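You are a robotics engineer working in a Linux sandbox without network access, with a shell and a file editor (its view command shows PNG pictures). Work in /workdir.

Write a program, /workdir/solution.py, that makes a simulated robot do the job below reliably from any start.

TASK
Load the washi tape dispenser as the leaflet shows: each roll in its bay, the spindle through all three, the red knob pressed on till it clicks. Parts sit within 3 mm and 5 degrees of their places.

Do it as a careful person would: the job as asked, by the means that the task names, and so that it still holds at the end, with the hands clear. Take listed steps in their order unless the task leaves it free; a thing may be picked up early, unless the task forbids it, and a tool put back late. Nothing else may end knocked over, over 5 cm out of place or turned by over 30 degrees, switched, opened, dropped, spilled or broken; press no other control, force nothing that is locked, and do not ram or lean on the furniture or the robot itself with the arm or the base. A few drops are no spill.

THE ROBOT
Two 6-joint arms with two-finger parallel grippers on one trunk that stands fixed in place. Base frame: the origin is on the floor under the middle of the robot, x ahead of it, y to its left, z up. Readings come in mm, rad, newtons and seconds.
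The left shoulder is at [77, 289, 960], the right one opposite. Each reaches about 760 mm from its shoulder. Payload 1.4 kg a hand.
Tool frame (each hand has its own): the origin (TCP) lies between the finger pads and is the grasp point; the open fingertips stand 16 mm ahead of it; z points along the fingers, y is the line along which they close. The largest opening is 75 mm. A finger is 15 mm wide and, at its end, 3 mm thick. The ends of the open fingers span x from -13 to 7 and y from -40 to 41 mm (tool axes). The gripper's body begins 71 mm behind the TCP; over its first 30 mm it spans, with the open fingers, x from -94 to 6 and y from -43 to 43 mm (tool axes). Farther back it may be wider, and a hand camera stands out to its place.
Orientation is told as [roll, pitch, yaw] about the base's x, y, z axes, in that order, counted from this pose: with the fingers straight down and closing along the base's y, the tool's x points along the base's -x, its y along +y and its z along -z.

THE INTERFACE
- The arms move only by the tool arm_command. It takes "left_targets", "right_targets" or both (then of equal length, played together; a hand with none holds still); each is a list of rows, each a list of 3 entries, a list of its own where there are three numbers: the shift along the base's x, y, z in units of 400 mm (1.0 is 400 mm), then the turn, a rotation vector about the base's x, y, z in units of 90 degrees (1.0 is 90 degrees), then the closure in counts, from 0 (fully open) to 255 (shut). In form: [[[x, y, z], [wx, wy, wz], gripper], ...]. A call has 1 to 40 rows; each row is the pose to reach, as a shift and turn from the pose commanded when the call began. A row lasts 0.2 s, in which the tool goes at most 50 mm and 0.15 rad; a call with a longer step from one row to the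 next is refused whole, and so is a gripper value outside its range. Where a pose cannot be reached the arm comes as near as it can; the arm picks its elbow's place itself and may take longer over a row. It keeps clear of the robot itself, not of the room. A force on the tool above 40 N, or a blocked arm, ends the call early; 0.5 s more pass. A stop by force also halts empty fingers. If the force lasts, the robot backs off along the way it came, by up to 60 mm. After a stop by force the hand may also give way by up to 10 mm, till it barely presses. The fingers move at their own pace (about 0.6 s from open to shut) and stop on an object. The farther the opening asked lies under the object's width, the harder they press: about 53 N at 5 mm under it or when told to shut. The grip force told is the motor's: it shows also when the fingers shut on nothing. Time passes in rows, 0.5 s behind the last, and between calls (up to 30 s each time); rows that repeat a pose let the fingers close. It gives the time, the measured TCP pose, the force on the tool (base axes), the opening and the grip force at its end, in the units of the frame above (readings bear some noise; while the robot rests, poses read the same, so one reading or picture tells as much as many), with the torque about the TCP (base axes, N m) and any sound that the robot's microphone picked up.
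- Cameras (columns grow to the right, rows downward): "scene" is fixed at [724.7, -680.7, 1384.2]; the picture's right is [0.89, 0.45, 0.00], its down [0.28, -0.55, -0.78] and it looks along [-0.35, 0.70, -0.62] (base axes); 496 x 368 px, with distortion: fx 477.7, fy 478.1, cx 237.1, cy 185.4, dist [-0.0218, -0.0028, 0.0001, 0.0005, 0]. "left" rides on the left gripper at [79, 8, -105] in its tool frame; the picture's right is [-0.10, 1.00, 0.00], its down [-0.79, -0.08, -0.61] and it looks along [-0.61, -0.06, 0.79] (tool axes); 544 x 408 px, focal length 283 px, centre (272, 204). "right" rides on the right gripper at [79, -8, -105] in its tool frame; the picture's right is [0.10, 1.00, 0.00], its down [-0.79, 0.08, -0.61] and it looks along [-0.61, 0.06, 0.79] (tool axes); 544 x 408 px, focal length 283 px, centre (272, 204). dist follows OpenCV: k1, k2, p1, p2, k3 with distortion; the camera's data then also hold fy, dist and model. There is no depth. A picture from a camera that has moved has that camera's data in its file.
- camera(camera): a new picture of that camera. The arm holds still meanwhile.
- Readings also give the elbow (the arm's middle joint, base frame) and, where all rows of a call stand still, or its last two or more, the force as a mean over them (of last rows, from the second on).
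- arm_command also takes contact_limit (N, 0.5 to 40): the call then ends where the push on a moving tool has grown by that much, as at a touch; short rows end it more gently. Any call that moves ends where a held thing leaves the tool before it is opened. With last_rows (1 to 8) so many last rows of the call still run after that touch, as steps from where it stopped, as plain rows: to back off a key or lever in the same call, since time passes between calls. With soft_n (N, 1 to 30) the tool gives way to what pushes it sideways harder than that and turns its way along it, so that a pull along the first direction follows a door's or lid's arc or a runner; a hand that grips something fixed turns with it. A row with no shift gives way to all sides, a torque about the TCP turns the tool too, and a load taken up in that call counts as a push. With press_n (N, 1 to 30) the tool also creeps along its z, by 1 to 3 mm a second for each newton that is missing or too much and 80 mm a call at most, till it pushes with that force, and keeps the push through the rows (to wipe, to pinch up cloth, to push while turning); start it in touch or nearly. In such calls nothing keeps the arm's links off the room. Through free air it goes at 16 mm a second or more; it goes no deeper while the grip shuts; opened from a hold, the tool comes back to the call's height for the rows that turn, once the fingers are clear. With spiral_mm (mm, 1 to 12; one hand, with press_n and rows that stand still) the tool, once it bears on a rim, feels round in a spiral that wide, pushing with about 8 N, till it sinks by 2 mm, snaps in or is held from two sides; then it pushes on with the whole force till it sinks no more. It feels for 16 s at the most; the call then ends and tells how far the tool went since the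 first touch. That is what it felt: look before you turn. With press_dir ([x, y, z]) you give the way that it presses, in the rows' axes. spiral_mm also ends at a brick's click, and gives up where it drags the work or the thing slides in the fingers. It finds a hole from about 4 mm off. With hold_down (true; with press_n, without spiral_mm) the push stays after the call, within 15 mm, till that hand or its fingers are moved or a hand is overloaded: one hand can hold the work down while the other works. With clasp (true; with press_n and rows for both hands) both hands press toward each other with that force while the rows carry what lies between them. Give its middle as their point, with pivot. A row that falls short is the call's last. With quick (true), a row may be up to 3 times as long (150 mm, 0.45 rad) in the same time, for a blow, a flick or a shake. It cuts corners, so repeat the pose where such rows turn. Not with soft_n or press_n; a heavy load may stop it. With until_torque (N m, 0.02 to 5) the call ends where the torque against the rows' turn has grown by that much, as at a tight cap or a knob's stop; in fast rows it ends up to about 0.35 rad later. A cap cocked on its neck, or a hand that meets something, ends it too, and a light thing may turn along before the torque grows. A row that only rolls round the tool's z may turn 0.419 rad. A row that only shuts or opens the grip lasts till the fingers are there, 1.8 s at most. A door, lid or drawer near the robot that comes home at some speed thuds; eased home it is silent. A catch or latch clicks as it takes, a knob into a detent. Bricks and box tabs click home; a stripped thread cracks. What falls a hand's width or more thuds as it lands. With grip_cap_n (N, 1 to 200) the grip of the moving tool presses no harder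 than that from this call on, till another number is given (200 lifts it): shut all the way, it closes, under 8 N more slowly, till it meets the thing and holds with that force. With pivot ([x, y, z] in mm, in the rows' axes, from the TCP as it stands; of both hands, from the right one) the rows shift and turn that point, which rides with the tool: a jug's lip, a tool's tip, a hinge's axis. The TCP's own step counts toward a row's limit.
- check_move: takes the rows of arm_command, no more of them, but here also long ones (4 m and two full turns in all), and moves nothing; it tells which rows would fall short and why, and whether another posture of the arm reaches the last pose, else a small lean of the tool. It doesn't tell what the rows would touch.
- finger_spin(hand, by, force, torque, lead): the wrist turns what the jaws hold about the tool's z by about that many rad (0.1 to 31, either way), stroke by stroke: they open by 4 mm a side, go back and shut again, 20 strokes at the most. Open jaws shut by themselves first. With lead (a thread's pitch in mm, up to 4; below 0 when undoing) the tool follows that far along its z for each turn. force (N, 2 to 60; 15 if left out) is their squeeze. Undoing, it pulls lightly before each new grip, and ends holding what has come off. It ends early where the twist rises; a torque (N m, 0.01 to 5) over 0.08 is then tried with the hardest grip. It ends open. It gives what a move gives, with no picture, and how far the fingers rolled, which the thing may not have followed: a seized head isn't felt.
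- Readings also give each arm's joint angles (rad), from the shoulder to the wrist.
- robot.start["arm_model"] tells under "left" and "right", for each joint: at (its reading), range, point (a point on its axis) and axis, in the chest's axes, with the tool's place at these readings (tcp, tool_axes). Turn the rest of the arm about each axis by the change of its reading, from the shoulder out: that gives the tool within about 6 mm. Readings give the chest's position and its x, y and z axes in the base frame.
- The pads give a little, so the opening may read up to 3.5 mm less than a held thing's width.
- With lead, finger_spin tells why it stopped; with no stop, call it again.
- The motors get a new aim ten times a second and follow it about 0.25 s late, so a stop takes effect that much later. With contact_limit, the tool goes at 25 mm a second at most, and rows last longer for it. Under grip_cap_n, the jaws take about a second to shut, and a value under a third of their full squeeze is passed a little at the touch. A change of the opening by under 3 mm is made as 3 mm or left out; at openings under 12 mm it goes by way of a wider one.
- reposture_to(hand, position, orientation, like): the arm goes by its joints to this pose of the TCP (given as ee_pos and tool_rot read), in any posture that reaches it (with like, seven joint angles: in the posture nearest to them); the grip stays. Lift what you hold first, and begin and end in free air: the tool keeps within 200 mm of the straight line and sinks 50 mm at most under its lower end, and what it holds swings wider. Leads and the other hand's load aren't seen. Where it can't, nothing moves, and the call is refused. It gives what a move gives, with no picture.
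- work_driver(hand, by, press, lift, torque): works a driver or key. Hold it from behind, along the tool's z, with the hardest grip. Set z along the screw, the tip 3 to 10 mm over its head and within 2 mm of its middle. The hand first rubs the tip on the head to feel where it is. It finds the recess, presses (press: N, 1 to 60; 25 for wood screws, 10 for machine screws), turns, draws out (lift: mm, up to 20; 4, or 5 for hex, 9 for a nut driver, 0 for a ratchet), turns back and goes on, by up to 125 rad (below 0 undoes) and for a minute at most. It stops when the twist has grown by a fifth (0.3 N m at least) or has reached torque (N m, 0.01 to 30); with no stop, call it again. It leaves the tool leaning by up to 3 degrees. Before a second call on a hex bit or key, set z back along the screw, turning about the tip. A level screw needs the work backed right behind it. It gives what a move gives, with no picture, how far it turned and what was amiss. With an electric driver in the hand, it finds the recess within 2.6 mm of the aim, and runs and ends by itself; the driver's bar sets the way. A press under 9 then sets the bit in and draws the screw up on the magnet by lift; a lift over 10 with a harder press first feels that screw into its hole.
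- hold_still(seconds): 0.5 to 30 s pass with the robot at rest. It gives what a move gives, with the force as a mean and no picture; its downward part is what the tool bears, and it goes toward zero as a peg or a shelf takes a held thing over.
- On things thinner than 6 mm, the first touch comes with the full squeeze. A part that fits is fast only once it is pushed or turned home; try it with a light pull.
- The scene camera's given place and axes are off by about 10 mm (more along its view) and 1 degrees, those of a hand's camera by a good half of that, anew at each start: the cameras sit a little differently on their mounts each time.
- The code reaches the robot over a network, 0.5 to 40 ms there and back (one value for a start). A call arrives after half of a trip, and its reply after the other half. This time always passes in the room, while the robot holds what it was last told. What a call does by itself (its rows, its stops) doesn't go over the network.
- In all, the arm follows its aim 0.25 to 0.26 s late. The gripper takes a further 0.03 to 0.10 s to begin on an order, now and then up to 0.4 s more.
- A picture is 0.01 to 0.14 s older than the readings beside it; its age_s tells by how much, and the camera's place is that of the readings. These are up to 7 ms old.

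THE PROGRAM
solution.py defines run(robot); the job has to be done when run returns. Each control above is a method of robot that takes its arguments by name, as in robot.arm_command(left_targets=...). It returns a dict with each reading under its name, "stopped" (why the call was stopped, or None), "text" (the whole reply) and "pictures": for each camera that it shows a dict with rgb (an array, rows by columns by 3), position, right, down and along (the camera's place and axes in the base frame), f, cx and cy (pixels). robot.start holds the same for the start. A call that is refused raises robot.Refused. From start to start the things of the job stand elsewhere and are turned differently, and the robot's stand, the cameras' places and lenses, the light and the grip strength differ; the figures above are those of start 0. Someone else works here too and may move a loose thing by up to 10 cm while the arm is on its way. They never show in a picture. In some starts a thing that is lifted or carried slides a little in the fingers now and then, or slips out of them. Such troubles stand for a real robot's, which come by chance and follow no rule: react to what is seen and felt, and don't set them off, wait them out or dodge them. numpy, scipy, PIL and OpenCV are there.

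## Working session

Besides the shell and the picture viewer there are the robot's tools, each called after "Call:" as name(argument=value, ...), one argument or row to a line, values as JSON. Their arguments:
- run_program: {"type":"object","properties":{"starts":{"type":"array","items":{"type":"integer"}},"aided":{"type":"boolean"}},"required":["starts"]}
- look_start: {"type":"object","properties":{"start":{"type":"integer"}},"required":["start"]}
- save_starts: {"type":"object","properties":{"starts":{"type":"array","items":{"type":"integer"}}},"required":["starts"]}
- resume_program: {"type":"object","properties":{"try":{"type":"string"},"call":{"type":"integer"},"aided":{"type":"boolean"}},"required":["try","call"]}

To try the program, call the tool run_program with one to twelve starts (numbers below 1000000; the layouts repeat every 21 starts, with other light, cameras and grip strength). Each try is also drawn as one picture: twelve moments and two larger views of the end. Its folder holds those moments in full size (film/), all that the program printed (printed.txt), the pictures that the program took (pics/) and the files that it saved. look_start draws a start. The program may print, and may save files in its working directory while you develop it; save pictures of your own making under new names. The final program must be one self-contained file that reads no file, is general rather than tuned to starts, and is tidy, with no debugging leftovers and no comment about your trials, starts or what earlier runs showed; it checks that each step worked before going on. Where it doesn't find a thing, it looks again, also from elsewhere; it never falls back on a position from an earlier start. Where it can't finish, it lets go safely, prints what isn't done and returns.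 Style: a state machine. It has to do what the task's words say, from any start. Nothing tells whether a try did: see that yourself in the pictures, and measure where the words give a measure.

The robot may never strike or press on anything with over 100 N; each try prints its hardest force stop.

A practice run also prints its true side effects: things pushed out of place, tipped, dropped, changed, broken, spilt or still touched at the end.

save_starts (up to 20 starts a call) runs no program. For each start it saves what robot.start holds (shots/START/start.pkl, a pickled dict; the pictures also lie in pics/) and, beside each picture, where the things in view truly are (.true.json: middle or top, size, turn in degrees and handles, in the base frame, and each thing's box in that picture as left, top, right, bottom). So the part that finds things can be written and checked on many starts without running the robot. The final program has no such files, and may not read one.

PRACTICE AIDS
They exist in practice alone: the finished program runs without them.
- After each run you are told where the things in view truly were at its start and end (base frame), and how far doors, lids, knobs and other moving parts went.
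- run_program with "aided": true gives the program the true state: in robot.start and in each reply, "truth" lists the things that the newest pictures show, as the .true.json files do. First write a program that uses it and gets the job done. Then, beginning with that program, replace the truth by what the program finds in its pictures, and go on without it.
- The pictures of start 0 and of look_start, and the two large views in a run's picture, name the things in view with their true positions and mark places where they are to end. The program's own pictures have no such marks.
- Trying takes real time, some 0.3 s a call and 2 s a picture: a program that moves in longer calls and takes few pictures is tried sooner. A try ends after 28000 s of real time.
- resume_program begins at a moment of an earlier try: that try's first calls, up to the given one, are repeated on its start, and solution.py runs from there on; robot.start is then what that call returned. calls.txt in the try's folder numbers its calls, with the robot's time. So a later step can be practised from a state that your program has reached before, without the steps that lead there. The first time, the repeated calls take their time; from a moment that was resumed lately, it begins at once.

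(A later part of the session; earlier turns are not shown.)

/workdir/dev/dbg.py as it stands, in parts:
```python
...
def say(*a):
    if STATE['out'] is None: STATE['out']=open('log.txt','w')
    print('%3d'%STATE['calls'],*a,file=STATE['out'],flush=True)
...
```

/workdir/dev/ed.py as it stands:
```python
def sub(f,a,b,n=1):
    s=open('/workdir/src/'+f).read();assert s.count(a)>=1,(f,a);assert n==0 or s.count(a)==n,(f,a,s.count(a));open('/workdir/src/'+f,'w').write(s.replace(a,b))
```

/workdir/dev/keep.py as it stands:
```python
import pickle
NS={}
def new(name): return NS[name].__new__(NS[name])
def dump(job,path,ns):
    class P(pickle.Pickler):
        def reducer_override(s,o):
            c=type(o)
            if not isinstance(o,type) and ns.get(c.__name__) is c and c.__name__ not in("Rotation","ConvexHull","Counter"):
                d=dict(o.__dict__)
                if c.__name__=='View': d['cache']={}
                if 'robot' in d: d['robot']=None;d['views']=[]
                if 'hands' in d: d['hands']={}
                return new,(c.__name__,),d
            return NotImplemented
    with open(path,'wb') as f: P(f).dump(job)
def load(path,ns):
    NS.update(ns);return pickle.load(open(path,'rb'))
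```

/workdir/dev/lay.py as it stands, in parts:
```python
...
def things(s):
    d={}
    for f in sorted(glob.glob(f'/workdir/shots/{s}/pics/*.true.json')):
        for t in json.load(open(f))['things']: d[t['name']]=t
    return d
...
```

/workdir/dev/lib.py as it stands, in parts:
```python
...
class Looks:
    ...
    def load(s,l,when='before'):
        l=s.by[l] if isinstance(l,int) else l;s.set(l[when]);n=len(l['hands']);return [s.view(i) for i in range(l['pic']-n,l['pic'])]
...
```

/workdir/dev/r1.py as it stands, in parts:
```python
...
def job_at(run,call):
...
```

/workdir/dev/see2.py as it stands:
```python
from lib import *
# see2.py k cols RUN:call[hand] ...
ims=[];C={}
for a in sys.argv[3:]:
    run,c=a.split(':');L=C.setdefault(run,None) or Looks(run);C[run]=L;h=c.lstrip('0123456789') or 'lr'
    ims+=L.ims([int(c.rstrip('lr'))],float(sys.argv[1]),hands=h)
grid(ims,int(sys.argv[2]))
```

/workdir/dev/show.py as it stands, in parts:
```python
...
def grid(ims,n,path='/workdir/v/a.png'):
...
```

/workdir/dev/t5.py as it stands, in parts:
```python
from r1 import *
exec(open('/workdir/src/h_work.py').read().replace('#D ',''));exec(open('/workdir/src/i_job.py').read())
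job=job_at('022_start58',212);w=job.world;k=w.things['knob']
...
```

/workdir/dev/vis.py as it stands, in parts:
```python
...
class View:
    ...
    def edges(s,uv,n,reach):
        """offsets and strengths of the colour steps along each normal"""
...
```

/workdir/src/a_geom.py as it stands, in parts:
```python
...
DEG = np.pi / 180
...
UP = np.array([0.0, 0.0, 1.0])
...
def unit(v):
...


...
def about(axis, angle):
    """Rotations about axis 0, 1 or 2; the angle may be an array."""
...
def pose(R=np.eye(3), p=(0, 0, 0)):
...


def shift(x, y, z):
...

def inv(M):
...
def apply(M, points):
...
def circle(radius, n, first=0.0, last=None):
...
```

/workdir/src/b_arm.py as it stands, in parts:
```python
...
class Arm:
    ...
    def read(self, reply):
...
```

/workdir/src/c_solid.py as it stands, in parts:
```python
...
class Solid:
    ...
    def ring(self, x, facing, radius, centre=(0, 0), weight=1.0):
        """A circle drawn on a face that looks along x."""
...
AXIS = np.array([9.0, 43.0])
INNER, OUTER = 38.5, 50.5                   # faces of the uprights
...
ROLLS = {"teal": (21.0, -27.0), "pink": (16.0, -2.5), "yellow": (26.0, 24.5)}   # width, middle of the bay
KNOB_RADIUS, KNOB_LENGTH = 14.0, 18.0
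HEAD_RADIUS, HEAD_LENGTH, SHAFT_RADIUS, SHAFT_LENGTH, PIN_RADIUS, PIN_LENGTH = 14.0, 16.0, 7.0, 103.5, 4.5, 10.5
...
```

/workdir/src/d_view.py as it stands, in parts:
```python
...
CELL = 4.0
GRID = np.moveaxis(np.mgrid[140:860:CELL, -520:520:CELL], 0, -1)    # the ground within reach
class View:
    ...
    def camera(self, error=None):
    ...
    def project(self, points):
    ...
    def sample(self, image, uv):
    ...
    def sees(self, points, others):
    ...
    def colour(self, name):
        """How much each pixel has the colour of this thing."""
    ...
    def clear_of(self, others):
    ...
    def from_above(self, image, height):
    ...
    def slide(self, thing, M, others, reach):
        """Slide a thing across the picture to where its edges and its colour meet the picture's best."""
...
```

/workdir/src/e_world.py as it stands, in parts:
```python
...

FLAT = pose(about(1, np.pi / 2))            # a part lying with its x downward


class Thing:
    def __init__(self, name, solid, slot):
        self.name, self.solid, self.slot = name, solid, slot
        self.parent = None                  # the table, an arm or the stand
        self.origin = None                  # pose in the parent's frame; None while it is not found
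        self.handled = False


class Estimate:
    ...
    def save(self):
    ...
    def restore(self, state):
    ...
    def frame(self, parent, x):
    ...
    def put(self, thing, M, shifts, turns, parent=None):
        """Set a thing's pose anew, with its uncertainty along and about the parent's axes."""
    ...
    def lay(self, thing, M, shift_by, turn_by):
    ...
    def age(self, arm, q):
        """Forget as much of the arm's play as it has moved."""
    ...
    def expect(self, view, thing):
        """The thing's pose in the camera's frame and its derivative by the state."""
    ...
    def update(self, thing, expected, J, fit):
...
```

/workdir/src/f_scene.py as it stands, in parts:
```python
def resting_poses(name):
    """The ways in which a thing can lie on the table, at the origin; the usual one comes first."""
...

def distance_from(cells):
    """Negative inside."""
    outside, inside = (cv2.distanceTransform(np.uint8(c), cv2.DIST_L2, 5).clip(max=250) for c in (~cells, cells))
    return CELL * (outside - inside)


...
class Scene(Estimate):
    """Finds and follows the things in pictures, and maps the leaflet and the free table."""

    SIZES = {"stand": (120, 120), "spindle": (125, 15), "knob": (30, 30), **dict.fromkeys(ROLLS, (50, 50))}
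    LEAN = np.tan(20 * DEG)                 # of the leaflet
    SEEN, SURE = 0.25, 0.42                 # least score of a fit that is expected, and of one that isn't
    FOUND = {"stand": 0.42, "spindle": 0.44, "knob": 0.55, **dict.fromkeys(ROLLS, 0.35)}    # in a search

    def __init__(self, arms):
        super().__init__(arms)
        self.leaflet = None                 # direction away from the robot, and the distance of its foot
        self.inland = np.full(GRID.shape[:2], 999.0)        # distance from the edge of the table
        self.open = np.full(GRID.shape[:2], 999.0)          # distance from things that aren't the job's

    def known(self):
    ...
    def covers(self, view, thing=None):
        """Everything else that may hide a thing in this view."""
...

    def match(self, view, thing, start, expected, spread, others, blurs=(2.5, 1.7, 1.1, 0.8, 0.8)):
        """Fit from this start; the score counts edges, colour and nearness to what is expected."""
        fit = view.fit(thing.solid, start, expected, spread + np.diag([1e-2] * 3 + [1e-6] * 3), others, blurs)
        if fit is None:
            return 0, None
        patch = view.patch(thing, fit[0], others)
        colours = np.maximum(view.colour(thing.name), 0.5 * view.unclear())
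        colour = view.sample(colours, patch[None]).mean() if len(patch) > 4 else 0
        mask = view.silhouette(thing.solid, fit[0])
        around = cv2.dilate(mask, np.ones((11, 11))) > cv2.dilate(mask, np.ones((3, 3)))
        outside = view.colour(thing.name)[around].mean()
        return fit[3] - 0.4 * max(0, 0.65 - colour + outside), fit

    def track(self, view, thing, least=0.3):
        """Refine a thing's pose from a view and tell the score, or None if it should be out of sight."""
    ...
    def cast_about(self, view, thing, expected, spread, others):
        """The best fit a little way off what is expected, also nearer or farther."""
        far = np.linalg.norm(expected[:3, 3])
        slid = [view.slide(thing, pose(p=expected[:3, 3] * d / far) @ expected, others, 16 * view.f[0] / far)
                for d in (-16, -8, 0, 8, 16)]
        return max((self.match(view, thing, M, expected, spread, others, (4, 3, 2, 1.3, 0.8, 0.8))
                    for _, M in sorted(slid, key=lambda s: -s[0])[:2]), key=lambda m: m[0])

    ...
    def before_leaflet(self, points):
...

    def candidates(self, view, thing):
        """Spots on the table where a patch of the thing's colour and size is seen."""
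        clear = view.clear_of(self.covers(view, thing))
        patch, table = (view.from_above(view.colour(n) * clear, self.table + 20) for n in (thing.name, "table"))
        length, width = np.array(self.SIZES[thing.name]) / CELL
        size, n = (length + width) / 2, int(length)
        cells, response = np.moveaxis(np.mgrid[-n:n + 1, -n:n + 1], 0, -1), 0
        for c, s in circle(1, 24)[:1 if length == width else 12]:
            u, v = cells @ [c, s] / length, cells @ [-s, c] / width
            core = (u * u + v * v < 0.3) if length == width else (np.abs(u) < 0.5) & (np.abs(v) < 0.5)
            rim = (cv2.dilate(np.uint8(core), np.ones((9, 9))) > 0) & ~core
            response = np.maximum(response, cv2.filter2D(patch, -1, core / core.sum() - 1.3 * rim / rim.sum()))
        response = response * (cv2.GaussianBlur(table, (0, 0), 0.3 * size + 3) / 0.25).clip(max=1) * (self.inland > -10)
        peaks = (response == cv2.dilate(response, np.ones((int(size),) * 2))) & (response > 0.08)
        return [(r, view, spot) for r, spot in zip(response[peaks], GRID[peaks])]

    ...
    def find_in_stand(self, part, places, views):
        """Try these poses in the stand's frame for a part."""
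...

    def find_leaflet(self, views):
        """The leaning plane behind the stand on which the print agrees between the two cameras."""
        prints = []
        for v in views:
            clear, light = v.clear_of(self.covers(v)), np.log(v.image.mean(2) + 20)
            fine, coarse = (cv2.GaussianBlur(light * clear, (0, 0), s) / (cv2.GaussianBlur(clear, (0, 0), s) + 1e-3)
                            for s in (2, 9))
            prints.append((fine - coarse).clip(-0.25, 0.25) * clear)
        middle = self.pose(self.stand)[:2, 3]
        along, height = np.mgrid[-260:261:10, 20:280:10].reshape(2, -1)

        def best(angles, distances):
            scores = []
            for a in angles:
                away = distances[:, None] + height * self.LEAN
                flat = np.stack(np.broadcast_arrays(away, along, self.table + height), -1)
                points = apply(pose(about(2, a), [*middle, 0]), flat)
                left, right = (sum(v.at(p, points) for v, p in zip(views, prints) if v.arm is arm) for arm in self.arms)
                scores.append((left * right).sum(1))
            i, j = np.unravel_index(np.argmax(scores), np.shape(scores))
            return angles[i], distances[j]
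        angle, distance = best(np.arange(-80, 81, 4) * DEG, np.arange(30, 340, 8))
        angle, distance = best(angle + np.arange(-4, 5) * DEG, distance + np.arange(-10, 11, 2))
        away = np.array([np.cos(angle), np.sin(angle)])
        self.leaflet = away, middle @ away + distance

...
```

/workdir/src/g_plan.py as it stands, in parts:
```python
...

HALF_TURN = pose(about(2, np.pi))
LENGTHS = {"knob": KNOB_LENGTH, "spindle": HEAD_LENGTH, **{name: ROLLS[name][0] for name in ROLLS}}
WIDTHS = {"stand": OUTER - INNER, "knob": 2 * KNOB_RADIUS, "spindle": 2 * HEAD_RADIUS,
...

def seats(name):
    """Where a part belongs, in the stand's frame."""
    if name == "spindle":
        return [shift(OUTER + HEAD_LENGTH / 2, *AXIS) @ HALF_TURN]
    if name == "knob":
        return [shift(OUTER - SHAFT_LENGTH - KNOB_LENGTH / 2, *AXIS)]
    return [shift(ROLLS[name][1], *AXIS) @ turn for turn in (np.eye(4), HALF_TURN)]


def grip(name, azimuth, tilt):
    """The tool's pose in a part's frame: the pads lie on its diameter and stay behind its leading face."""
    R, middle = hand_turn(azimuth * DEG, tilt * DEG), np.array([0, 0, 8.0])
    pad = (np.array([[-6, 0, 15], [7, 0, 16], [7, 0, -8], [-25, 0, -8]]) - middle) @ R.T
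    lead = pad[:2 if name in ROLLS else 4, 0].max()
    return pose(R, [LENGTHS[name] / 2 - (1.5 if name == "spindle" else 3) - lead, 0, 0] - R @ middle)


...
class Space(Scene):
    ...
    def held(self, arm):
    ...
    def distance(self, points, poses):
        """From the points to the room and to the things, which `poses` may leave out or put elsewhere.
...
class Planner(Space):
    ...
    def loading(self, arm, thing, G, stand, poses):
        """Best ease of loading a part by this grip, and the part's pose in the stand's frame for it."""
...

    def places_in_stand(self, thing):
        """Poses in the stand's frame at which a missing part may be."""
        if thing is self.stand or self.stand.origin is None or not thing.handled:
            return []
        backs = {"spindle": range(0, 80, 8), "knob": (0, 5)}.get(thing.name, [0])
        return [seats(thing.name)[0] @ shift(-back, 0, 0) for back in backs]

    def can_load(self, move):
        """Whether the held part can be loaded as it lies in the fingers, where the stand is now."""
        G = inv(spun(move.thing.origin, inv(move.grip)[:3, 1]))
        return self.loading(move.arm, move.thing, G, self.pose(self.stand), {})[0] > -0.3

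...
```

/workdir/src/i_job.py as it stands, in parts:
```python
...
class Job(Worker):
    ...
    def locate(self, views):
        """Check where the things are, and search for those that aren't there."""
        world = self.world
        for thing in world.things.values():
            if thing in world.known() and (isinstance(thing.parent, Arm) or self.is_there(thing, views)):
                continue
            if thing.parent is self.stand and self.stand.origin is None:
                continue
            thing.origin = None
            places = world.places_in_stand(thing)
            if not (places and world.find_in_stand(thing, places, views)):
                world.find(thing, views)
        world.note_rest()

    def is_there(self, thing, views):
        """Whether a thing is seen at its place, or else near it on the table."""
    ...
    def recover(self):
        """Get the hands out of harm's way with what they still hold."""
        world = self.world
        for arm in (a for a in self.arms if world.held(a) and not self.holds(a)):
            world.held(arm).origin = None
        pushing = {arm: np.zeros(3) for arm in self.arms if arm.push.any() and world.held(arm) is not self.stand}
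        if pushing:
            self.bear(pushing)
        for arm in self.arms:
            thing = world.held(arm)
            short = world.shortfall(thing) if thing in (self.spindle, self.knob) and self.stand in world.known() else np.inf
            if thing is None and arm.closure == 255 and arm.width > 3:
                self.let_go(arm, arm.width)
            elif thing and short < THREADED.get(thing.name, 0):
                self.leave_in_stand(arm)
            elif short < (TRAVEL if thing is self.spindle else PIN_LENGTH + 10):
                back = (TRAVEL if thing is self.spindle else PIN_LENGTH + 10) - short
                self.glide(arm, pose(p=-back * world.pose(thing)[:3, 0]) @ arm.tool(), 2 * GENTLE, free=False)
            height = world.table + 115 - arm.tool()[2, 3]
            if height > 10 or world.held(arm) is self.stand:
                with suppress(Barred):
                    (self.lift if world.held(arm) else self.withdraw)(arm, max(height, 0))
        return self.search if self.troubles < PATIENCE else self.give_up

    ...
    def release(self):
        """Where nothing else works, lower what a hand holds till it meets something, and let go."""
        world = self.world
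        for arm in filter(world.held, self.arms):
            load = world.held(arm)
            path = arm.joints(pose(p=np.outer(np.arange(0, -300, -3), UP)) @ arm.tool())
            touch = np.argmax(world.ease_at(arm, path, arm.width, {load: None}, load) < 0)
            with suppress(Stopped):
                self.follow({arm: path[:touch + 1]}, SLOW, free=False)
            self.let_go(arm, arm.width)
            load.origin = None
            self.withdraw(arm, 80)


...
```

```bash
cd /workdir/dev && export OMP_NUM_THREADS=1 OPENBLAS_NUM_THREADS=1 && cat > t.py <<'E'
from lib import *
def ratio(v,M,others):
    eye=inv(M)[:3,3];x=np.sign(eye[0])*KNOB_LENGTH/2;sl=abs(unit(eye)[0])
    out=[]
    for r in (3,9.5):
        p=apply(M,np.c_[np.full(12,x),circle(r,12)]);p=p[v.sees(p,others)]
        out.append(np.median(v.sample(v.image,v.project(p)[None])[0,:,0]) if len(p)>5 else np.nan)
    return out[0]/out[1],sl,np.linalg.norm(eye),eye[0]>0
ims=[]
for run in ['027_start79','027_start66','027_start75','027_start80','024_start68','024_start72']:
    L=Looks(run);s=''
    for l in L.L:
        if l['after']['things']['knob'][1] is None: continue
        if run!='027_start79' and l['call']%3: continue
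        if run=='027_start79' and l['call']<270: continue
        for v in L.load(l,'after'):
            k=L.w.things['knob'];M=inv(v.camera())@L.w.pose(k);r=ratio(v,M,L.w.covers(v,k))
            if np.isfinite(r[0]) and r[1]>.3:
                s+=' %d%s:%.2f/%.1f/%d%s'%(l['call'],v.arm.hand[0],r[0],r[1],r[2],'H'*int(r[3]))
                if run=='027_start79' and 330<l['call']<345 or r[3] and len(ims)<12:
                    c=v.project(M[:3,3]).astype(int);h=int(22*v.f[0]/r[2])+4
                    ims.append(cv2.resize(cv2.getRectSubPix(v.image.astype(np.uint8),(2*h,2*h),tuple(map(float,c))),(150,150)))
    print(run,s)
grid(ims,6)
E
python t.py; cd ..; for d in runs/02[0-7]*; do awk -v d=${d:5} '/STATE fetch/{n++;t=$5} /TROUBLE.*(left the tool|held well)/{printf "%s:%s#%d ",d,t,n}' $d/log.txt 2>/dev/null; done; echo; for d in runs/02[0-7]*; do awk -v d=${d:5} '/STATE fetch/{n++;t=$5} /TROUBLE.*(where it was|been moved)/{printf "%s:%s#%d(%s) ",d,t,n,$4}' $d/log.txt 2>/dev/null | cut -c1-150; done | tr '\n' ' '
```

```text
027_start79  272l:1.02/0.4/152 276l:1.08/0.6/177 279l:1.00/1.0/209 282l:1.05/1.0/175 287l:1.00/1.0/153 290l:1.08/1.0/153 294l:1.13/1.0/153 298l:1.09/1.0/153 312l:1.13/1.0/153 332l:0.12/1.0/212 335l:0.16/1.0/178 337l:0.13/1.0/152 340l:0.15/1.0/152 344l:0.22/1.0/152 347l:0.21/1.0/151 366l:0.25/1.0/152
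027_start66  45l:1.03/0.7/237 87l:1.05/0.4/180 87r:1.01/0.9/255 102r:1.03/0.9/255 105r:1.02/0.9/255 147l:1.03/0.5/169 153l:1.01/0.9/180 240l:1.05/1.0/166 243l:1.00/1.0/144 246l:1.08/1.0/144 279l:1.11/1.0/143 324l:1.13/1.0/143
027_start75  222r:1.01/0.5/291 252l:1.02/1.0/199 255l:1.02/1.0/161 264l:1.07/1.0/138 294l:1.11/1.0/137
027_start80  48l:1.00/1.0/286 51l:1.00/1.0/286 213l:0.98/1.0/135 216l:1.09/1.0/135 243l:1.17/1.0/134
024_start68  69r:1.06/0.7/496 87l:1.02/0.4/233 87r:1.00/0.9/238 93l:1.03/0.3/229 93r:1.00/0.9/238 102r:1.00/0.9/237 117r:1.05/0.7/497 147r:1.00/0.6/139 150r:0.98/0.6/139 153r:0.98/0.6/139 195l:1.07/0.4/186 195r:1.03/0.5/132 264l:1.05/1.0/126
024_start72  96r:1.00/0.8/246 96l:1.04/0.7/462 105r:1.01/0.8/226 204l:1.06/1.0/144 225l:1.06/1.0/143
021_start25:yellow#4 022_start27:teal#2 022_start32:spindle#6 024_start64:stand#1 024_start67:pink#3 024_start72:teal#1 024_start73:stand#1 024_start73:stand#2 027_start75:teal#2 027_start78:stand#1 027_start78:stand#3 027_start82:teal#3 
020_start22:teal#1(teal)  020_start24:stand#1(stand)  021_start26:pink#4(pink)  021_start29:teal#2(stand)  022_start29:stand#1(stand)  022_start32:yellow#5(spindle)  022_start54:teal#2(teal)  022_start55:stand#1(stand)  022_start57:stand#1(stand)  022_start58:knob#6(knob)  023_start58:yellow#4(yellow)  024_start64:pink#4(pink) 024_start64:yellow#6(spindle)  024_start65:teal#2(teal)  024_start66:stand#1(stand) 024_start66:stand#2(spindle) 024_start66:stand#2(spindle) 024_start66:stand#2(spindle) 024_start66:stand#2(spindle) 024_sta 024_start71:pink#3(pink)  027_start79:stand#1(stand)  027_start81:stand#1(stand)  027_start82:stand#1(stand) 027_start82:teal#4(teal)  027_start83:teal#1(teal)  027_start84:knob#5(knob)  
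```

View /workdir/v/a.png

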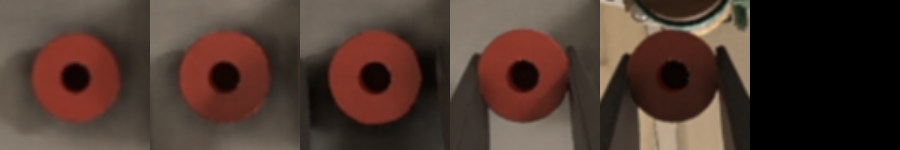

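```bash
cd /workdir; for d in runs/02[0-7]*; do awk -v d=${d:5} '/ clasp /{c=$1;t=$3} /== STATE/{s=$4} /TEXT.*left the tool/{r=$5} /TROUBLE.*(left the tool|held well)/{printf "%s %s %s +%d calls: %s\n",d,t,s,$1-c,substr($0,13,40)}' $d/log.txt 2>/dev/null; done; echo; grep -B22 "can't be lined up" runs/027_start66/log.txt | grep -v "  pic" | cut -c1-150;  grep -B50 "can't be lined up" runs/027_start82/log.txt | grep -v "  pic" | cut -c1-150
```

```text
021_start25 yellow fetch +1 calls: stopped in row 7 (left hand): the held t
022_start27 teal set_down +16 calls: stopped in row 40 (right hand): the held
022_start32 spindle fetch +0 calls: the spindle isn't held well
024_start64 stand fetch +3 calls: stopped in row 7 (right hand): the held 
024_start67 pink seat_roll +4 calls: stopped in row 4 (left hand): the held t
024_start72 teal seat_roll +18 calls: stopped in row 5 (left hand): the held t
024_start73 stand fetch +3 calls: stopped in row 6 (right hand): the held 
024_start73 stand fetch +3 calls: stopped in row 7 (right hand): the held 
027_start75 teal seat_roll +18 calls: the teal isn't held well
027_start78 stand fetch +3 calls: stopped in row 6 (left hand): the held t
027_start78 stand fetch +3 calls: stopped in row 7 (left hand): the held t
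027_start82 teal seat_roll +12 calls: stopped in row 4 (left hand): the held t

274 bring knob [-75.5   9.   43. ] off [ 0.1  0.9 -0.3] 0.1 in hand [ 0.9 -0.3 -0.4 -0.4  1.3 -0.3]
275   glide left 0 miss 1.3 [-1.   0.6 -0.6]
276   glide left 1 miss 1.4 [-1.   0.6 -0.7]
277   glide left 2 miss 0.7 [ 0.5 -0.2  0.3]
278   glide left 3 miss 2.8 [ 0.6 -1.   2.5]
279 bring knob [-75.5   9.   43. ] off [-1.1  0.5 -2.7] 0.3 in hand [ 1.  -0.3 -0.5 -0.4  1.3 -0.2]
280   glide left 0 miss 2.9 [ 0.7 -0.9  2.7]
281   glide left 1 miss 1.8 [-0.2  0.9 -1.5]
282   glide left 2 miss 1.4 [ 1.3 -0.1  0.1]
283   glide left 3 miss 1.0 [0.5 0.8 0.2]
284 bring knob [-75.5   9.   43. ] off [ 0.1 -0.6 -0.2] 0.1 in hand [ 1.  -0.3 -0.6 -0.3  1.2 -0.2]
285   glide left 0 miss 1.2 [ 0.4  0.7 -0.9]
286   glide left 1 miss 1.0 [-0.1 -0.4  0.9]
287   glide left 2 miss 1.5 [ 0.3 -0.5  1.3]
288   glide left 3 miss 1.7 [-0.7 -0.5 -1.5]
289 bring knob [-75.5   9.   43. ] off [ 0.2 -0.2  1.6] 0.1 in hand [ 1.  -0.2 -0.6 -0.3  1.3 -0.2]
289 TROUBLE the knob can't be lined up
142 bring teal [-25.   9.  75.] off [ 3.2 -0.   2.7] 0.7 in hand [-5.8  0.   5.1 -0.1  3.  -0.1]
143   glide left 0 miss 7.1 [-3.3  3.9 -4.9]
144   glide left 1 miss 6.9 [-3.3  3.7 -4.7]
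145   glide left 2 miss 7.3 [-3.2  4.1 -5. ]
146   glide left 3 miss 6.8 [-3.1  3.9 -4.5]
148 bring teal [-27.8   9.   60. ] off [ 5.4 -0.5  4.8] 1.5 in hand [-5.8  0.   5.  -0.1  2.8 -0.1]
149   glide left 0 miss 6.5 [-3.4  3.9 -3.9]
150   glide left 1 miss 6.1 [-2.4  2.8 -4.8]
151   glide left 2 miss 5.7 [-2.3  2.9 -4.3]
152   glide left 3 miss 5.7 [-2.3  2.8 -4.4]
154 bring teal [-27.8   9.   60. ] off [ 4.7 -0.3  4.8] 1.3 in hand [-5.8  0.   5.1 -0.   2.6 -0. ]
155   glide left 0 miss 6.3 [-3.   3.4 -4.3]
156   glide left 1 miss 6.3 [-3.   3.4 -4.3]
157   glide left 2 miss 5.7 [-3.1  3.2 -3.4]
158   glide left 3 miss 5.9 [-3.2  3.2 -3.7]
160 bring teal [-27.8   9.   60. ] off [5.  0.2 4. ] 1.2 in hand [-5.8 -0.   5.1 -0.   2.5 -0. ]
161   glide left 0 miss 6.0 [-3.3  3.4 -3.4]
162   glide left 1 miss 5.9 [-3.3  3.4 -3.2]
163   glide left 2 miss 5.3 [-2.5  2.9 -3.5]
164   glide left 3 miss 5.2 [-2.5  2.7 -3.5]
166 bring teal [-27.8   9.   60. ] off [4.7 0.2 4.1] 1.0 in hand [-5.8  0.   5.1 -0.   2.3 -0. ]
167   glide left 0 miss 6.3 [-3.2  3.3 -4.1]
168   glide left 1 miss 6.2 [-3.2  3.1 -4.1]
169   glide left 2 miss 6.1 [-3.2  3.1 -4. ]
170   glide left 3 miss 5.6 [-3.   3.1 -3.4]
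172 bring teal [-27.8   9.   60. ] off [4.7 0.3 3.8] 1.3 in hand [-5.8 -0.   5.  -0.   2.2 -0. ]
172 TROUBLE the teal can't be lined up
```

```bash
cd /workdir; grep "bring teal\|clasp teal\|STATE\|find teal\|judge teal" runs/027_start82/log.txt | sed -n 12,36p | cut -c1-140; for r in 027_start75 024_start72; do echo $r; grep "bring teal\|clasp teal\|TROUBLE\|find teal\|judge teal\| world" runs/$r/log.txt | sed -n 2,12p | cut -c1-140; done; cd dev; export OMP_NUM_THREADS=1; cat > t.py <<'E'
from lib import *
from r1 import job_at
import glob
c=[int(f[-7:-4]) for f in sorted(glob.glob('/workdir/runs/027_start82/state_*'))]
c=[x for x in c if x<=172][-1];j=job_at('027_start82',c);w=j.world;m=j.move
for dx,dz in ((0,0),(-1,1),(-2,2),(-3,3),(-5.8,5),(3,-3),(3,3),(-3,-3),(0,5),(5,0)):
    G=inv(shift(dx,0,dz)@inv(m.grip));print(dx,dz,w.loading(m.arm,m.thing,G,w.pose(w.stand),{})[0].round(1),end='; ')
E
python t.py
```

```text
 42 == STATE fetch teal left 0.9 load
 58 clasp teal 46.5 [-0.8  1.2  0.7 -0.3 -0.4 -0.1]
 60 == STATE seat_roll
 68 bring teal [-22.   9.  98.] off [-1.2  0.3 -1.4] 0.8 in hand [ 0.6 -0.3  1.  -0.5  1.  -0.2]
 70 == STATE recover
 71 == STATE search
 77 judge teal [5.1 2.8 4.8 2.6]
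 77 == STATE choose
 77 == STATE fetch teal left 2.2 load
 88 clasp teal 47.1 [-0.6  0.2  0.7 -0.1 -0.3 -0. ]
 90 == STATE recover
 91 == STATE search
 95 == STATE choose
 95 == STATE go_on
 95 == STATE seat_roll
105 bring teal [-22.   9.  98.] off [6.  1.5 1.3] 5.4 in hand [-4.9  0.1  3.6  0.   4.   0. ]
108 bring teal [-22.   9.  98.] off [ 1.5 -2.1 -1.3] 0.2 in hand [-5.1  0.1  4.3 -0.1  3.7 -0.1]
112 bring teal [-22.   9.  98.] off [ 0.2  0.9 -0.2] 0.2 in hand [-5.2 -0.   4.5 -0.1  3.7 -0.1]
118 bring teal [-25.   9.  75.] off [ 3.  -0.2  1.8] 0.9 in hand [-5.3  0.1  4.6 -0.1  3.6 -0. ]
124 bring teal [-25.   9.  75.] off [3.  0.2 1.8] 0.9 in hand [-5.6  0.   4.8 -0.   3.4 -0. ]
130 bring teal [-25.   9.  75.] off [2.8 0.4 2.6] 0.8 in hand [-5.7  0.   4.9 -0.1  3.2 -0.1]
136 bring teal [-25.   9.  75.] off [3.2 0.4 2.6] 0.9 in hand [-5.8  0.   5.  -0.1  3.  -0.1]
142 bring teal [-25.   9.  75.] off [ 3.2 -0.   2.7] 0.7 in hand [-5.8  0.   5.1 -0.1  3.  -0.1]
148 bring teal [-27.8   9.   60. ] off [ 5.4 -0.5  4.8] 1.5 in hand [-5.8  0.   5.  -0.1  2.8 -0.1]
154 bring teal [-27.8   9.   60. ] off [ 4.7 -0.3  4.8] 1.3 in hand [-5.8  0.   5.1 -0.   2.6 -0. ]
027_start75
  9 world sta(554,-66,735|-41) tea(435,31,745|86) pin(349,2,743|150) yel(419,-96,748|133) spi(550,-272,759|120) kno(699,-170,744|163) table 
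 33 world sta(542,-59,735|-49) tea(434,32,747|2) pin(351,2,744|155) yel(419,-96,749|146) spi(548,-271,760|120) kno(698,-170,745|166) table 7
 51 clasp teal 46.2 [-1.5 -0.3  2.4  0.1 -0.  -0.2]
 61 bring teal [-22.   9.  98.] off [-0.4 -0.3 -0.4] 0.2 in hand [-1.   0.1  1.3 -1.4  0.6 -0.9]
 65 bring teal [-25.   9.  75.] off [-0.4  0.1 -1.5] 0.4 in hand [-0.9  0.1  1.1 -1.5  0.6 -0.9]
 69 TROUBLE the teal isn't held well
 77 judge teal [8.5 5.7 8.8 7.6]
 77 world sta(543,-59,737|-49) tea(532,-33,780|-49) pin(350,2,746|95) yel(418,-95,751|147) spi(548,-271,762|120) kno(696,-169,747|147) table
124 world sta(543,-59,737|-49) tea(532,-32,780|-49) pin(548,-52,780|-49) yel(418,-95,751|148) spi(549,-271,762|120) kno(697,-169,747|178) ta
169 world sta(542,-59,737|-49) tea(532,-32,780|-49) pin(548,-51,780|-49) yel(565,-71,780|-50) spi(549,-271,762|120) kno(697,-170,747|-167) t
222 world sta(542,-59,738|-50) tea(532,-32,781|-49) pin(548,-51,780|-49) yel(565,-71,780|-50) spi(588,-99,781|130) kno(696,-170,747|-163) ta
024_start72
  9 world sta(546,-22,733|-91) tea(434,-5,743|16) pin(502,169,741|127) yel(414,140,746|125) spi(472,-237,757|77) kno(504,248,742|-126) table
 20 clasp teal 46.7 [-0.4  0.   0.4 -0.  -0.  -0.2]
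 32 bring teal [-22.   9.  98.] off [-0.4 -0.4  1. ] 0.1 in hand [ 1.5 -0.5  0.1  0.2  0.9  0.1]
 35 bring teal [-25.   9.  75.] off [ 0.8 -0.3 -2.1] 0.1 in hand [ 1.5 -0.5  0.1  0.1  0.8  0.1]
 38 TROUBLE stopped in row 5 (left hand): the held thing left the tool; the commanded pose is now the measured one
 45 judge teal [8.5 7.2 8.7 5.9]
 45 world sta(547,-24,736|-91) tea(556,1,779|-91) pin(503,166,744|124) yel(415,138,749|128) spi(473,-238,760|77) kno(505,246,745|-129) table
 92 world sta(546,-24,736|-91) tea(556,1,779|-91) pin(556,-22,779|-91) yel(415,138,749|102) spi(473,-238,760|77) kno(504,246,745|-151) table
129 world sta(546,-24,736|-91) tea(556,1,779|-91) pin(555,-22,779|-91) yel(555,-50,779|-91) spi(473,-238,760|77) kno(504,245,745|-175) table
177 world sta(546,-24,736|-91) tea(556,1,779|-91) pin(555,-22,780|-91) yel(554,-50,779|-91) spi(554,-85,779|88) kno(503,245,745|-174) table 
236 world sta(546,-25,736|-91) tea(556,1,779|-91) pin(555,-22,780|-91) yel(554,-50,779|-91) spi(554,-81,779|88) kno(556,34,780|-91) table 73
0 0 2.1; -1 1 2.1; -2 2 2.1; -3 3 2.1; -5.8 5 2.1; 3 -3 2.1; 3 3 2.1; -3 -3 2.1; 0 5 2.1; 5 0 2.1; 
```

```bash
cd /workdir/dev; export OMP_NUM_THREADS=1; python see2.py 0.9 3 027_start82:80 027_start82:87 027_start82:142 027_start82:90; awk '$1>=77 && $1<=90' ../runs/027_start82/log.txt | grep -v glide| cut -c1-170
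```

```text
 77 judge stand [5.  6.7 6.8 7.1]
 77     loosen teal left [-1.5 -1.8  8.2 -0.1 -6.1  6.4]
 77     loosen teal left [-1.5 -1.8  8.2 -0.1 -6.1  6.4]
 77 judge teal [5.1 2.8 4.8 2.6]
 77 judge pink [6.4]
 77 judge yellow [6.1 6.8]
 77 judge spindle [4.1 6.7 7.1 7.3]
 77 judge knob [8.6 7.7 8.4]
 77 == STATE choose
 77 CHECKPOINT choose
 77 world sta(540,0,735|-49) tea(530,26,781|-42) pin(336,93,744|-140) yel(419,43,749|-166) spi(532,-123,760|139) kno(497,147,745|17) table 736.2
 77 == STATE fetch teal left 2.2 load
 77 CHECKPOINT fetch
 77 go right 1 2.0
 78 go left 1 2.0
 81     pic 36 l stand 0.58 
 81     pic 36 l teal 0.50 LOW
 81     pic 36 l spindle 0.46 LOW
 81     pic 36 r stand 0.70 
 81     pic 36 r teal 0.36 LOW
 81     pic 36 r pink 0.62 
 81     pic 36 r yellow 0.56 
 81     pic 36 r spindle 0.66 
 81     pic 36 r knob 0.79 
 83     pic 37 l stand 0.64 
 83     loosen teal left [-2.4  0.  -0.2 -0.3 -3.  -0.1]
 83     pic 37 l teal 0.42 LOW
 86     pic 38 l stand 0.68 
 86     pic 38 l teal 0.52 
 88 clasp teal 47.1 [-0.6  0.2  0.7 -0.1 -0.3 -0. ]
 90     pic 39 l teal 0.20 LOW
 90 TROUBLE the teal isn't where it was expected
 90 == STATE recover
 90 CHECKPOINT recoverTraceback (most recent call last):
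  File "/workdir/dev/see2.py", line 6, in <module>
    ims+=L.ims([int(c.rstrip('lr'))],float(sys.argv[1]),hands=h)
         ~~~~~^^^^^^^^^^^^^^^^^^^^^^^^^^^^^^^^^^^^^^^^^^^^^^^^^^
  File "/workdir/dev/lib.py", line 111, in ims
    for v in s.load(c,when):
             ~~~~~~^^^^^^^^
  File "/workdir/dev/lib.py", line 107, in load
    l=s.by[l] if isinstance(l,int) else l;s.set(l[when]);n=len(l['hands']);return [s.view(i) for i in range(l['pic']-n,l['pic'])]
      ~~~~^^^
KeyError: 80
```

View /workdir/v/a.png

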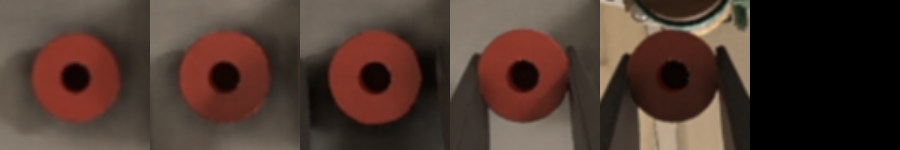

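```bash
cd /workdir/dev; export OMP_NUM_THREADS=1; python see2.py 0.9 3 027_start82:81 027_start82:86 027_start82:90 027_start82:142
```

```text
(no output)
```

View /workdir/v/a.png

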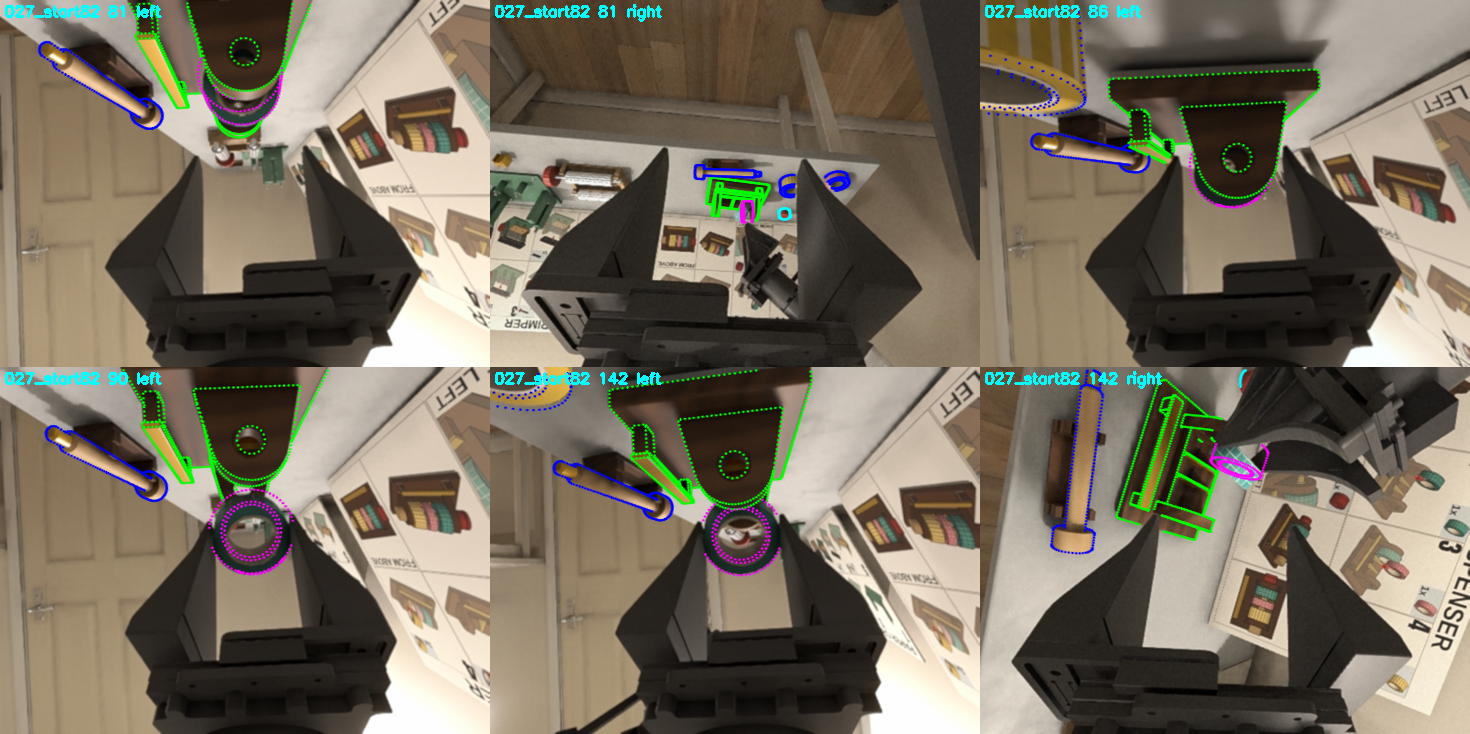

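```bash
cd /workdir && rm -rf /tmp/src_027 && cp -r src /tmp/src_027 && cd dev && cat > t.py <<'E'
from ed import sub
import re
s=open('/workdir/src/f_scene.py').read()
a=s.index('    def candidates(self');b=s.index('    def find_leaflet(')
new='''    def candidates(self, view, thing, fallen):
        """Points over the table where a patch of the thing's colour and size is seen."""
        clear, height = view.clear_of(self.covers(view, thing)), self.table + (45 if fallen else 20)
        patch, table = (view.from_above(view.colour(n) * clear, height) for n in (thing.name, "table"))
        length, width = np.array(self.SIZES[thing.name]) / CELL
        size, n = (length + width) / 2, int(length)
        cells, response = np.moveaxis(np.mgrid[-n:n + 1, -n:n + 1], 0, -1), 0
        for c, s in circle(1, 24)[:1 if length == width else 12]:
            u, v = cells @ [c, s] / length, cells @ [-s, c] / width
            core = (u * u + v * v < 0.3) if length == width else (np.abs(u) < 0.5) & (np.abs(v) < 0.5)
            rim = (cv2.dilate(np.uint8(core), np.ones((9, 9))) > 0) & ~core
            response = np.maximum(response, cv2.filter2D(patch, -1, core / core.sum() - 1.3 * rim / rim.sum()))
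        if not fallen:
            response = response * (cv2.GaussianBlur(table, (0, 0), 0.3 * size + 3) / 0.25).clip(max=1)
        response = response * (self.inland > -10)
        peaks = (response == cv2.dilate(response, np.ones((int(size),) * 2))) & (response > 0.08)
        return [(r, view, spot) for r, spot in zip(response[peaks], GRID[peaks])]

    def suppose(self, thing, M, fallen):
        if fallen:
            self.put(thing, M, [18] * 3, [12 * DEG] * 3)
        else:
            self.lay(thing, M, 20, 12 * DEG)

    def guesses(self, thing, view, spot, fallen):
        """Fits of the thing, in each way that it can lie, at a spot of one view."""
        self.age(view.arm, view.q)
        others, back, place = self.covers(view, thing), inv(view.camera()), shift(*spot, self.table)
        reach = (0.2 * self.SIZES[thing.name][0] + 8) * view.f[0] / np.linalg.norm((back @ place)[:3, 3])
        for poses in [slanted_poses(thing.name)] if fallen else resting_poses(thing.name):
            slid = [(*view.slide(thing, back @ G, others, reach), G) for G in place @ poses]
            for _, start, guess in sorted(slid, key=lambda s: -s[0])[:min(1 + len(poses) // 8, 6)]:
                self.suppose(thing, guess, fallen)
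                expected, J = self.expect(view, thing)
                score, fit = self.match(view, thing, start, expected, J @ self.P @ J.T, others, self.WIDE)
                if score > self.FOUND[thing.name]:
                    seen, k = view.camera() @ fit[0], int(abs(guess[2, 0]) > 0.5)
                    yaw = np.arctan2(*seen[1::-1, k]) - np.arctan2(*guess[1::-1, k])
                    lying = pose(about(2, yaw) @ guess[:3, :3], [*seen[:2, 3], guess[2, 3]])
                    yield score, seen if fallen else lying, view, fit

    def findings(self, thing, views, near, fallen=False):
        """Scores and states of the filter for poses at which a thing is seen to lie on the table, or
        else to have fallen onto something. `near` may give a point that it can't be far from."""
        before, found = self.save(), []
        spots = [c for view in views for c in self.candidates(view, thing, fallen)]
        spots = sorted((c for c in spots if near is None or np.linalg.norm(c[2] - near) < 140), key=lambda c: -c[0])
        guesses = [g for _, view, spot in spots[:5] for g in self.guesses(thing, view, spot, fallen)]
        guesses.sort(key=lambda g: -g[0])
        self.restore(before)
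        tried = []
        for score, M, view, fit in guesses:
            if len(tried) > 4 + 3 * fallen or score < guesses[0][0] - 0.2:
                break
            if any(np.abs((M - N)[:3, [0, 3]] / [0.2, 8]).max() < 1 for N in tried):
                continue
            tried.append(M)
            self.suppose(thing, M, fallen)
            self.age(view.arm, view.q)
            self.update(thing, *self.expect(view, thing), fit)
            scores = [score] + self.scores(thing, [v for v in views if v is not view], 0.6)
            if fallen:
                doubt = 0.04 if self.settle(thing) else 1
                scores = self.scores(thing, views, 0.45)
            else:
                doubt = 0.05 * (not thing.handled and abs(M[2, 3] - self.table - usual_pose(thing.name)[2, 3]) > 4)
            found.append(((np.sum(scores) + 0.2) / (len(scores) + 0.5) - doubt, self.save()))
            #D say('  finding',thing.name,'fallen'*fallen,'%.2f'%found[-1][0],self.pose(thing)[:3,3].round(),self.pose(thing)[:3,0].round(1),np.array(scores)*10)
            self.restore(before)
        return [f for f in found if f[0] > self.FOUND[thing.name]]

    def settle(self, thing):
        """Whether a fallen thing can be where it is supposed. If it touches the stand, it belongs to that."""
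        M = self.pose(thing)
        points = apply(M, thing.solid.edges[:, :3])
        if self.stand.solid.distance(apply(inv(self.pose(self.stand)), points)).min() < 5:
            self.put(thing, M, [3] * 3, [5 * DEG] * 3, self.stand)
        return -5 < points[:, 2].min() - self.table < 72 and self.before_leaflet(points).min() > -12

    def findings_in_stand(self, part, views):
        """The same for a part that has come into its seat, or part of the way."""
        before, found = self.save(), []
        for back in {"spindle": range(0, 80, 8), "knob": (0, 5)}.get(part.name, [0]):
            M = self.pose(self.stand) @ seats(part.name)[0] @ shift(-back, 0, 0)
            self.put(part, M, (2, 1, 1), (0, 1.5 * DEG, 1.5 * DEG), self.stand)
            found.append((self.judge(part, views), self.save()))
            self.restore(before)
        return [f for f in found if f[0] > 0.35]

    def find(self, thing, views, near=None, least=0.0):
        """Search these views for a thing. If it isn't found, it stays where it was thought to be."""
        before, thing.origin = self.save(), None
        found = self.findings(thing, views, near)
        if thing.handled and thing is not self.stand and self.stand.origin is not None:
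            found += self.findings_in_stand(thing, views)
            if not any(score > self.FOUND[thing.name] + 0.2 for score, _ in found):
                found += self.findings(thing, views, thing.lost if near is None else near, fallen=True)
        score, state = max(found, key=lambda f: f[0], default=(least, None))
        #D say('find',thing.name,'%.2f'%score)
        self.restore(state if score > least else before)
        return score > least

    def find_again(self, thing, views, score):
        """Search round a thing's place, which has this score, for one that is clearly better."""
        return self.find(thing, views, self.middle(thing), score + 0.15)

    def middle(self, thing):
        return apply(self.pose(thing), thing.solid.edges[:, :3]).mean(0)[:2]

    def lose(self, thing):
        thing.lost, thing.origin = self.middle(thing), None

    def scores(self, thing, views, least):
        return [score for score in (self.track(view, thing, least) for view in views) if score is not None]

    def judge(self, thing, views, unseen=0):
        """Follow a thing through the views and tell how well they bear out its pose."""
        scores = self.scores(thing, views, 0.45)
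        #D say('judge',thing.name,np.array(scores)*10)
        return (np.sum(scores) + 0.1) / (len(scores) + 0.5) if scores else unseen

'''
open('/workdir/src/f_scene.py','w').write(s[:a]+new+s[b:])
sub('f_scene.py','''def distance_from(cells):''','''def usual_pose(name):
    return resting_poses(name)[0][0]


def slanted_poses(name):
    """Poses for a part that has fallen onto something, with its axis in all likely directions."""
    count, low, high = {"spindle": (150, -0.55, 0.55), "knob": (60, -1, 1)}.get(name, (50, 0, 1))
    turns = about(2, 2.39996 * np.arange(count)) @ about(1, np.arcsin(np.linspace(low, high, count)))
    return pose(turns, 45 * UP) @ shift(-SHAFT_LENGTH / 2 * (name == "spindle"), 0, 0)


def seats(name):
    """Where a part belongs, in the stand's frame."""
    if name == "spindle":
        return [shift(OUTER + HEAD_LENGTH / 2, *AXIS) @ HALF_TURN]
    if name == "knob":
        return [shift(OUTER - SHAFT_LENGTH - KNOB_LENGTH / 2, *AXIS)]
    return [shift(ROLLS[name][1], *AXIS) @ turn for turn in (np.eye(4), HALF_TURN)]


def distance_from(cells):''')
s=open('/workdir/src/g_plan.py').read()
a=s.index('def seats(name)');b=s.index('def grip(name')
s=s[:a]+s[b:]
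a=s.index('    def places_in_stand');b=s.index('    def can_load')
s=s[:a]+s[b:]
open('/workdir/src/g_plan.py','w').write(s.replace('HALF_TURN = pose(about(2, np.pi))\n',''))
sub('e_world.py','''FLAT = pose(about(1, np.pi / 2))            # a part lying with its x downward
''','''FLAT = pose(about(1, np.pi / 2))            # a part lying with its x downward
HALF_TURN = pose(about(2, np.pi))
''')
sub('e_world.py','''        self.handled = False
''','''        self.handled = False
        self.lost = None                    # the place over which it was last known to be
''')
sub('f_scene.py','''    FOUND = {''','''    NARROW, WIDE = (2.5, 1.7, 1.1, 0.8, 0.8), (4, 3, 2, 1.3, 0.8, 0.8)     # reach of a fit's rounds, in pixels
    FOUND = {''')
sub('f_scene.py','blurs=(2.5, 1.7, 1.1, 0.8, 0.8))','blurs=NARROW)')
sub('f_scene.py','others, (4, 3, 2, 1.3, 0.8, 0.8))\n                    for','others, self.WIDE)\n                    for')
sub('f_scene.py','''        return fit[3] - 0.4 * max(0, 0.65 - colour + outside), fit
''','''        score = fit[3] - 0.4 * max(0, 0.65 - colour + outside)
        return score - (self.wrong_face(view, fit[0], others) if thing.name == "knob" else 0), fit

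    def wrong_face(self, view, M, others):
        """How much the knob's face that is in sight speaks against its pose: only the front has a dark hole."""
        facing = unit(inv(M)[:3, 3])[0]
        rings = [apply(M, np.c_[np.full(12, np.sign(facing) * KNOB_LENGTH / 2), circle(r, 12)]) for r in (3, 9.5)]
        rings = [view.project(ring[view.sees(ring, others)]) for ring in rings]
        if abs(facing) < 0.4 or min(map(len, rings)) < 6:
            return 0
        middle, rim = (np.median(view.sample(view.image, ring[None])[..., 0]) + 1 for ring in rings)
        return 0.2 * (middle > 0.9 * rim) if facing > 0 else np.clip(1.6 - 2 * middle / rim, 0, 0.7)
''')
# job
sub('i_job.py','''            if thing in world.known() and (isinstance(thing.parent, Arm) or self.is_there(thing, views)):
                continue
            if thing.parent is self.stand and self.stand.origin is None:
                continue
            thing.origin = None
            places = world.places_in_stand(thing)
            if not (places and world.find_in_stand(thing, places, views)):
                world.find(thing, views)
''','''            if thing in world.known() and not isinstance(thing.parent, Arm) and not self.is_there(thing, views):
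                world.lose(thing)
            if thing.origin is None:
                world.find(thing, views)
''')
sub('i_job.py','''            world.held(arm).origin = None
''','''            world.lose(world.held(arm))
''')
sub('i_job.py','''            load.origin = None
''','''            world.lose(load)
''')
E
python t.py; grep -n "resting_poses" ../src/*.py
```

```text
../src/f_scene.py:3:def resting_poses(name):
../src/f_scene.py:20:    return resting_poses(name)[0][0]
../src/f_scene.py:201:        for poses in [slanted_poses(thing.name)] if fallen else resting_poses(thing.name):
../src/g_plan.py:409:        flat = resting_poses(part.name)[0][0]
../src/g_plan.py:441:            wanted = shift(*self.pose(thing)[:2, 3], self.table) @ resting_poses(thing.name)[0][0]
```

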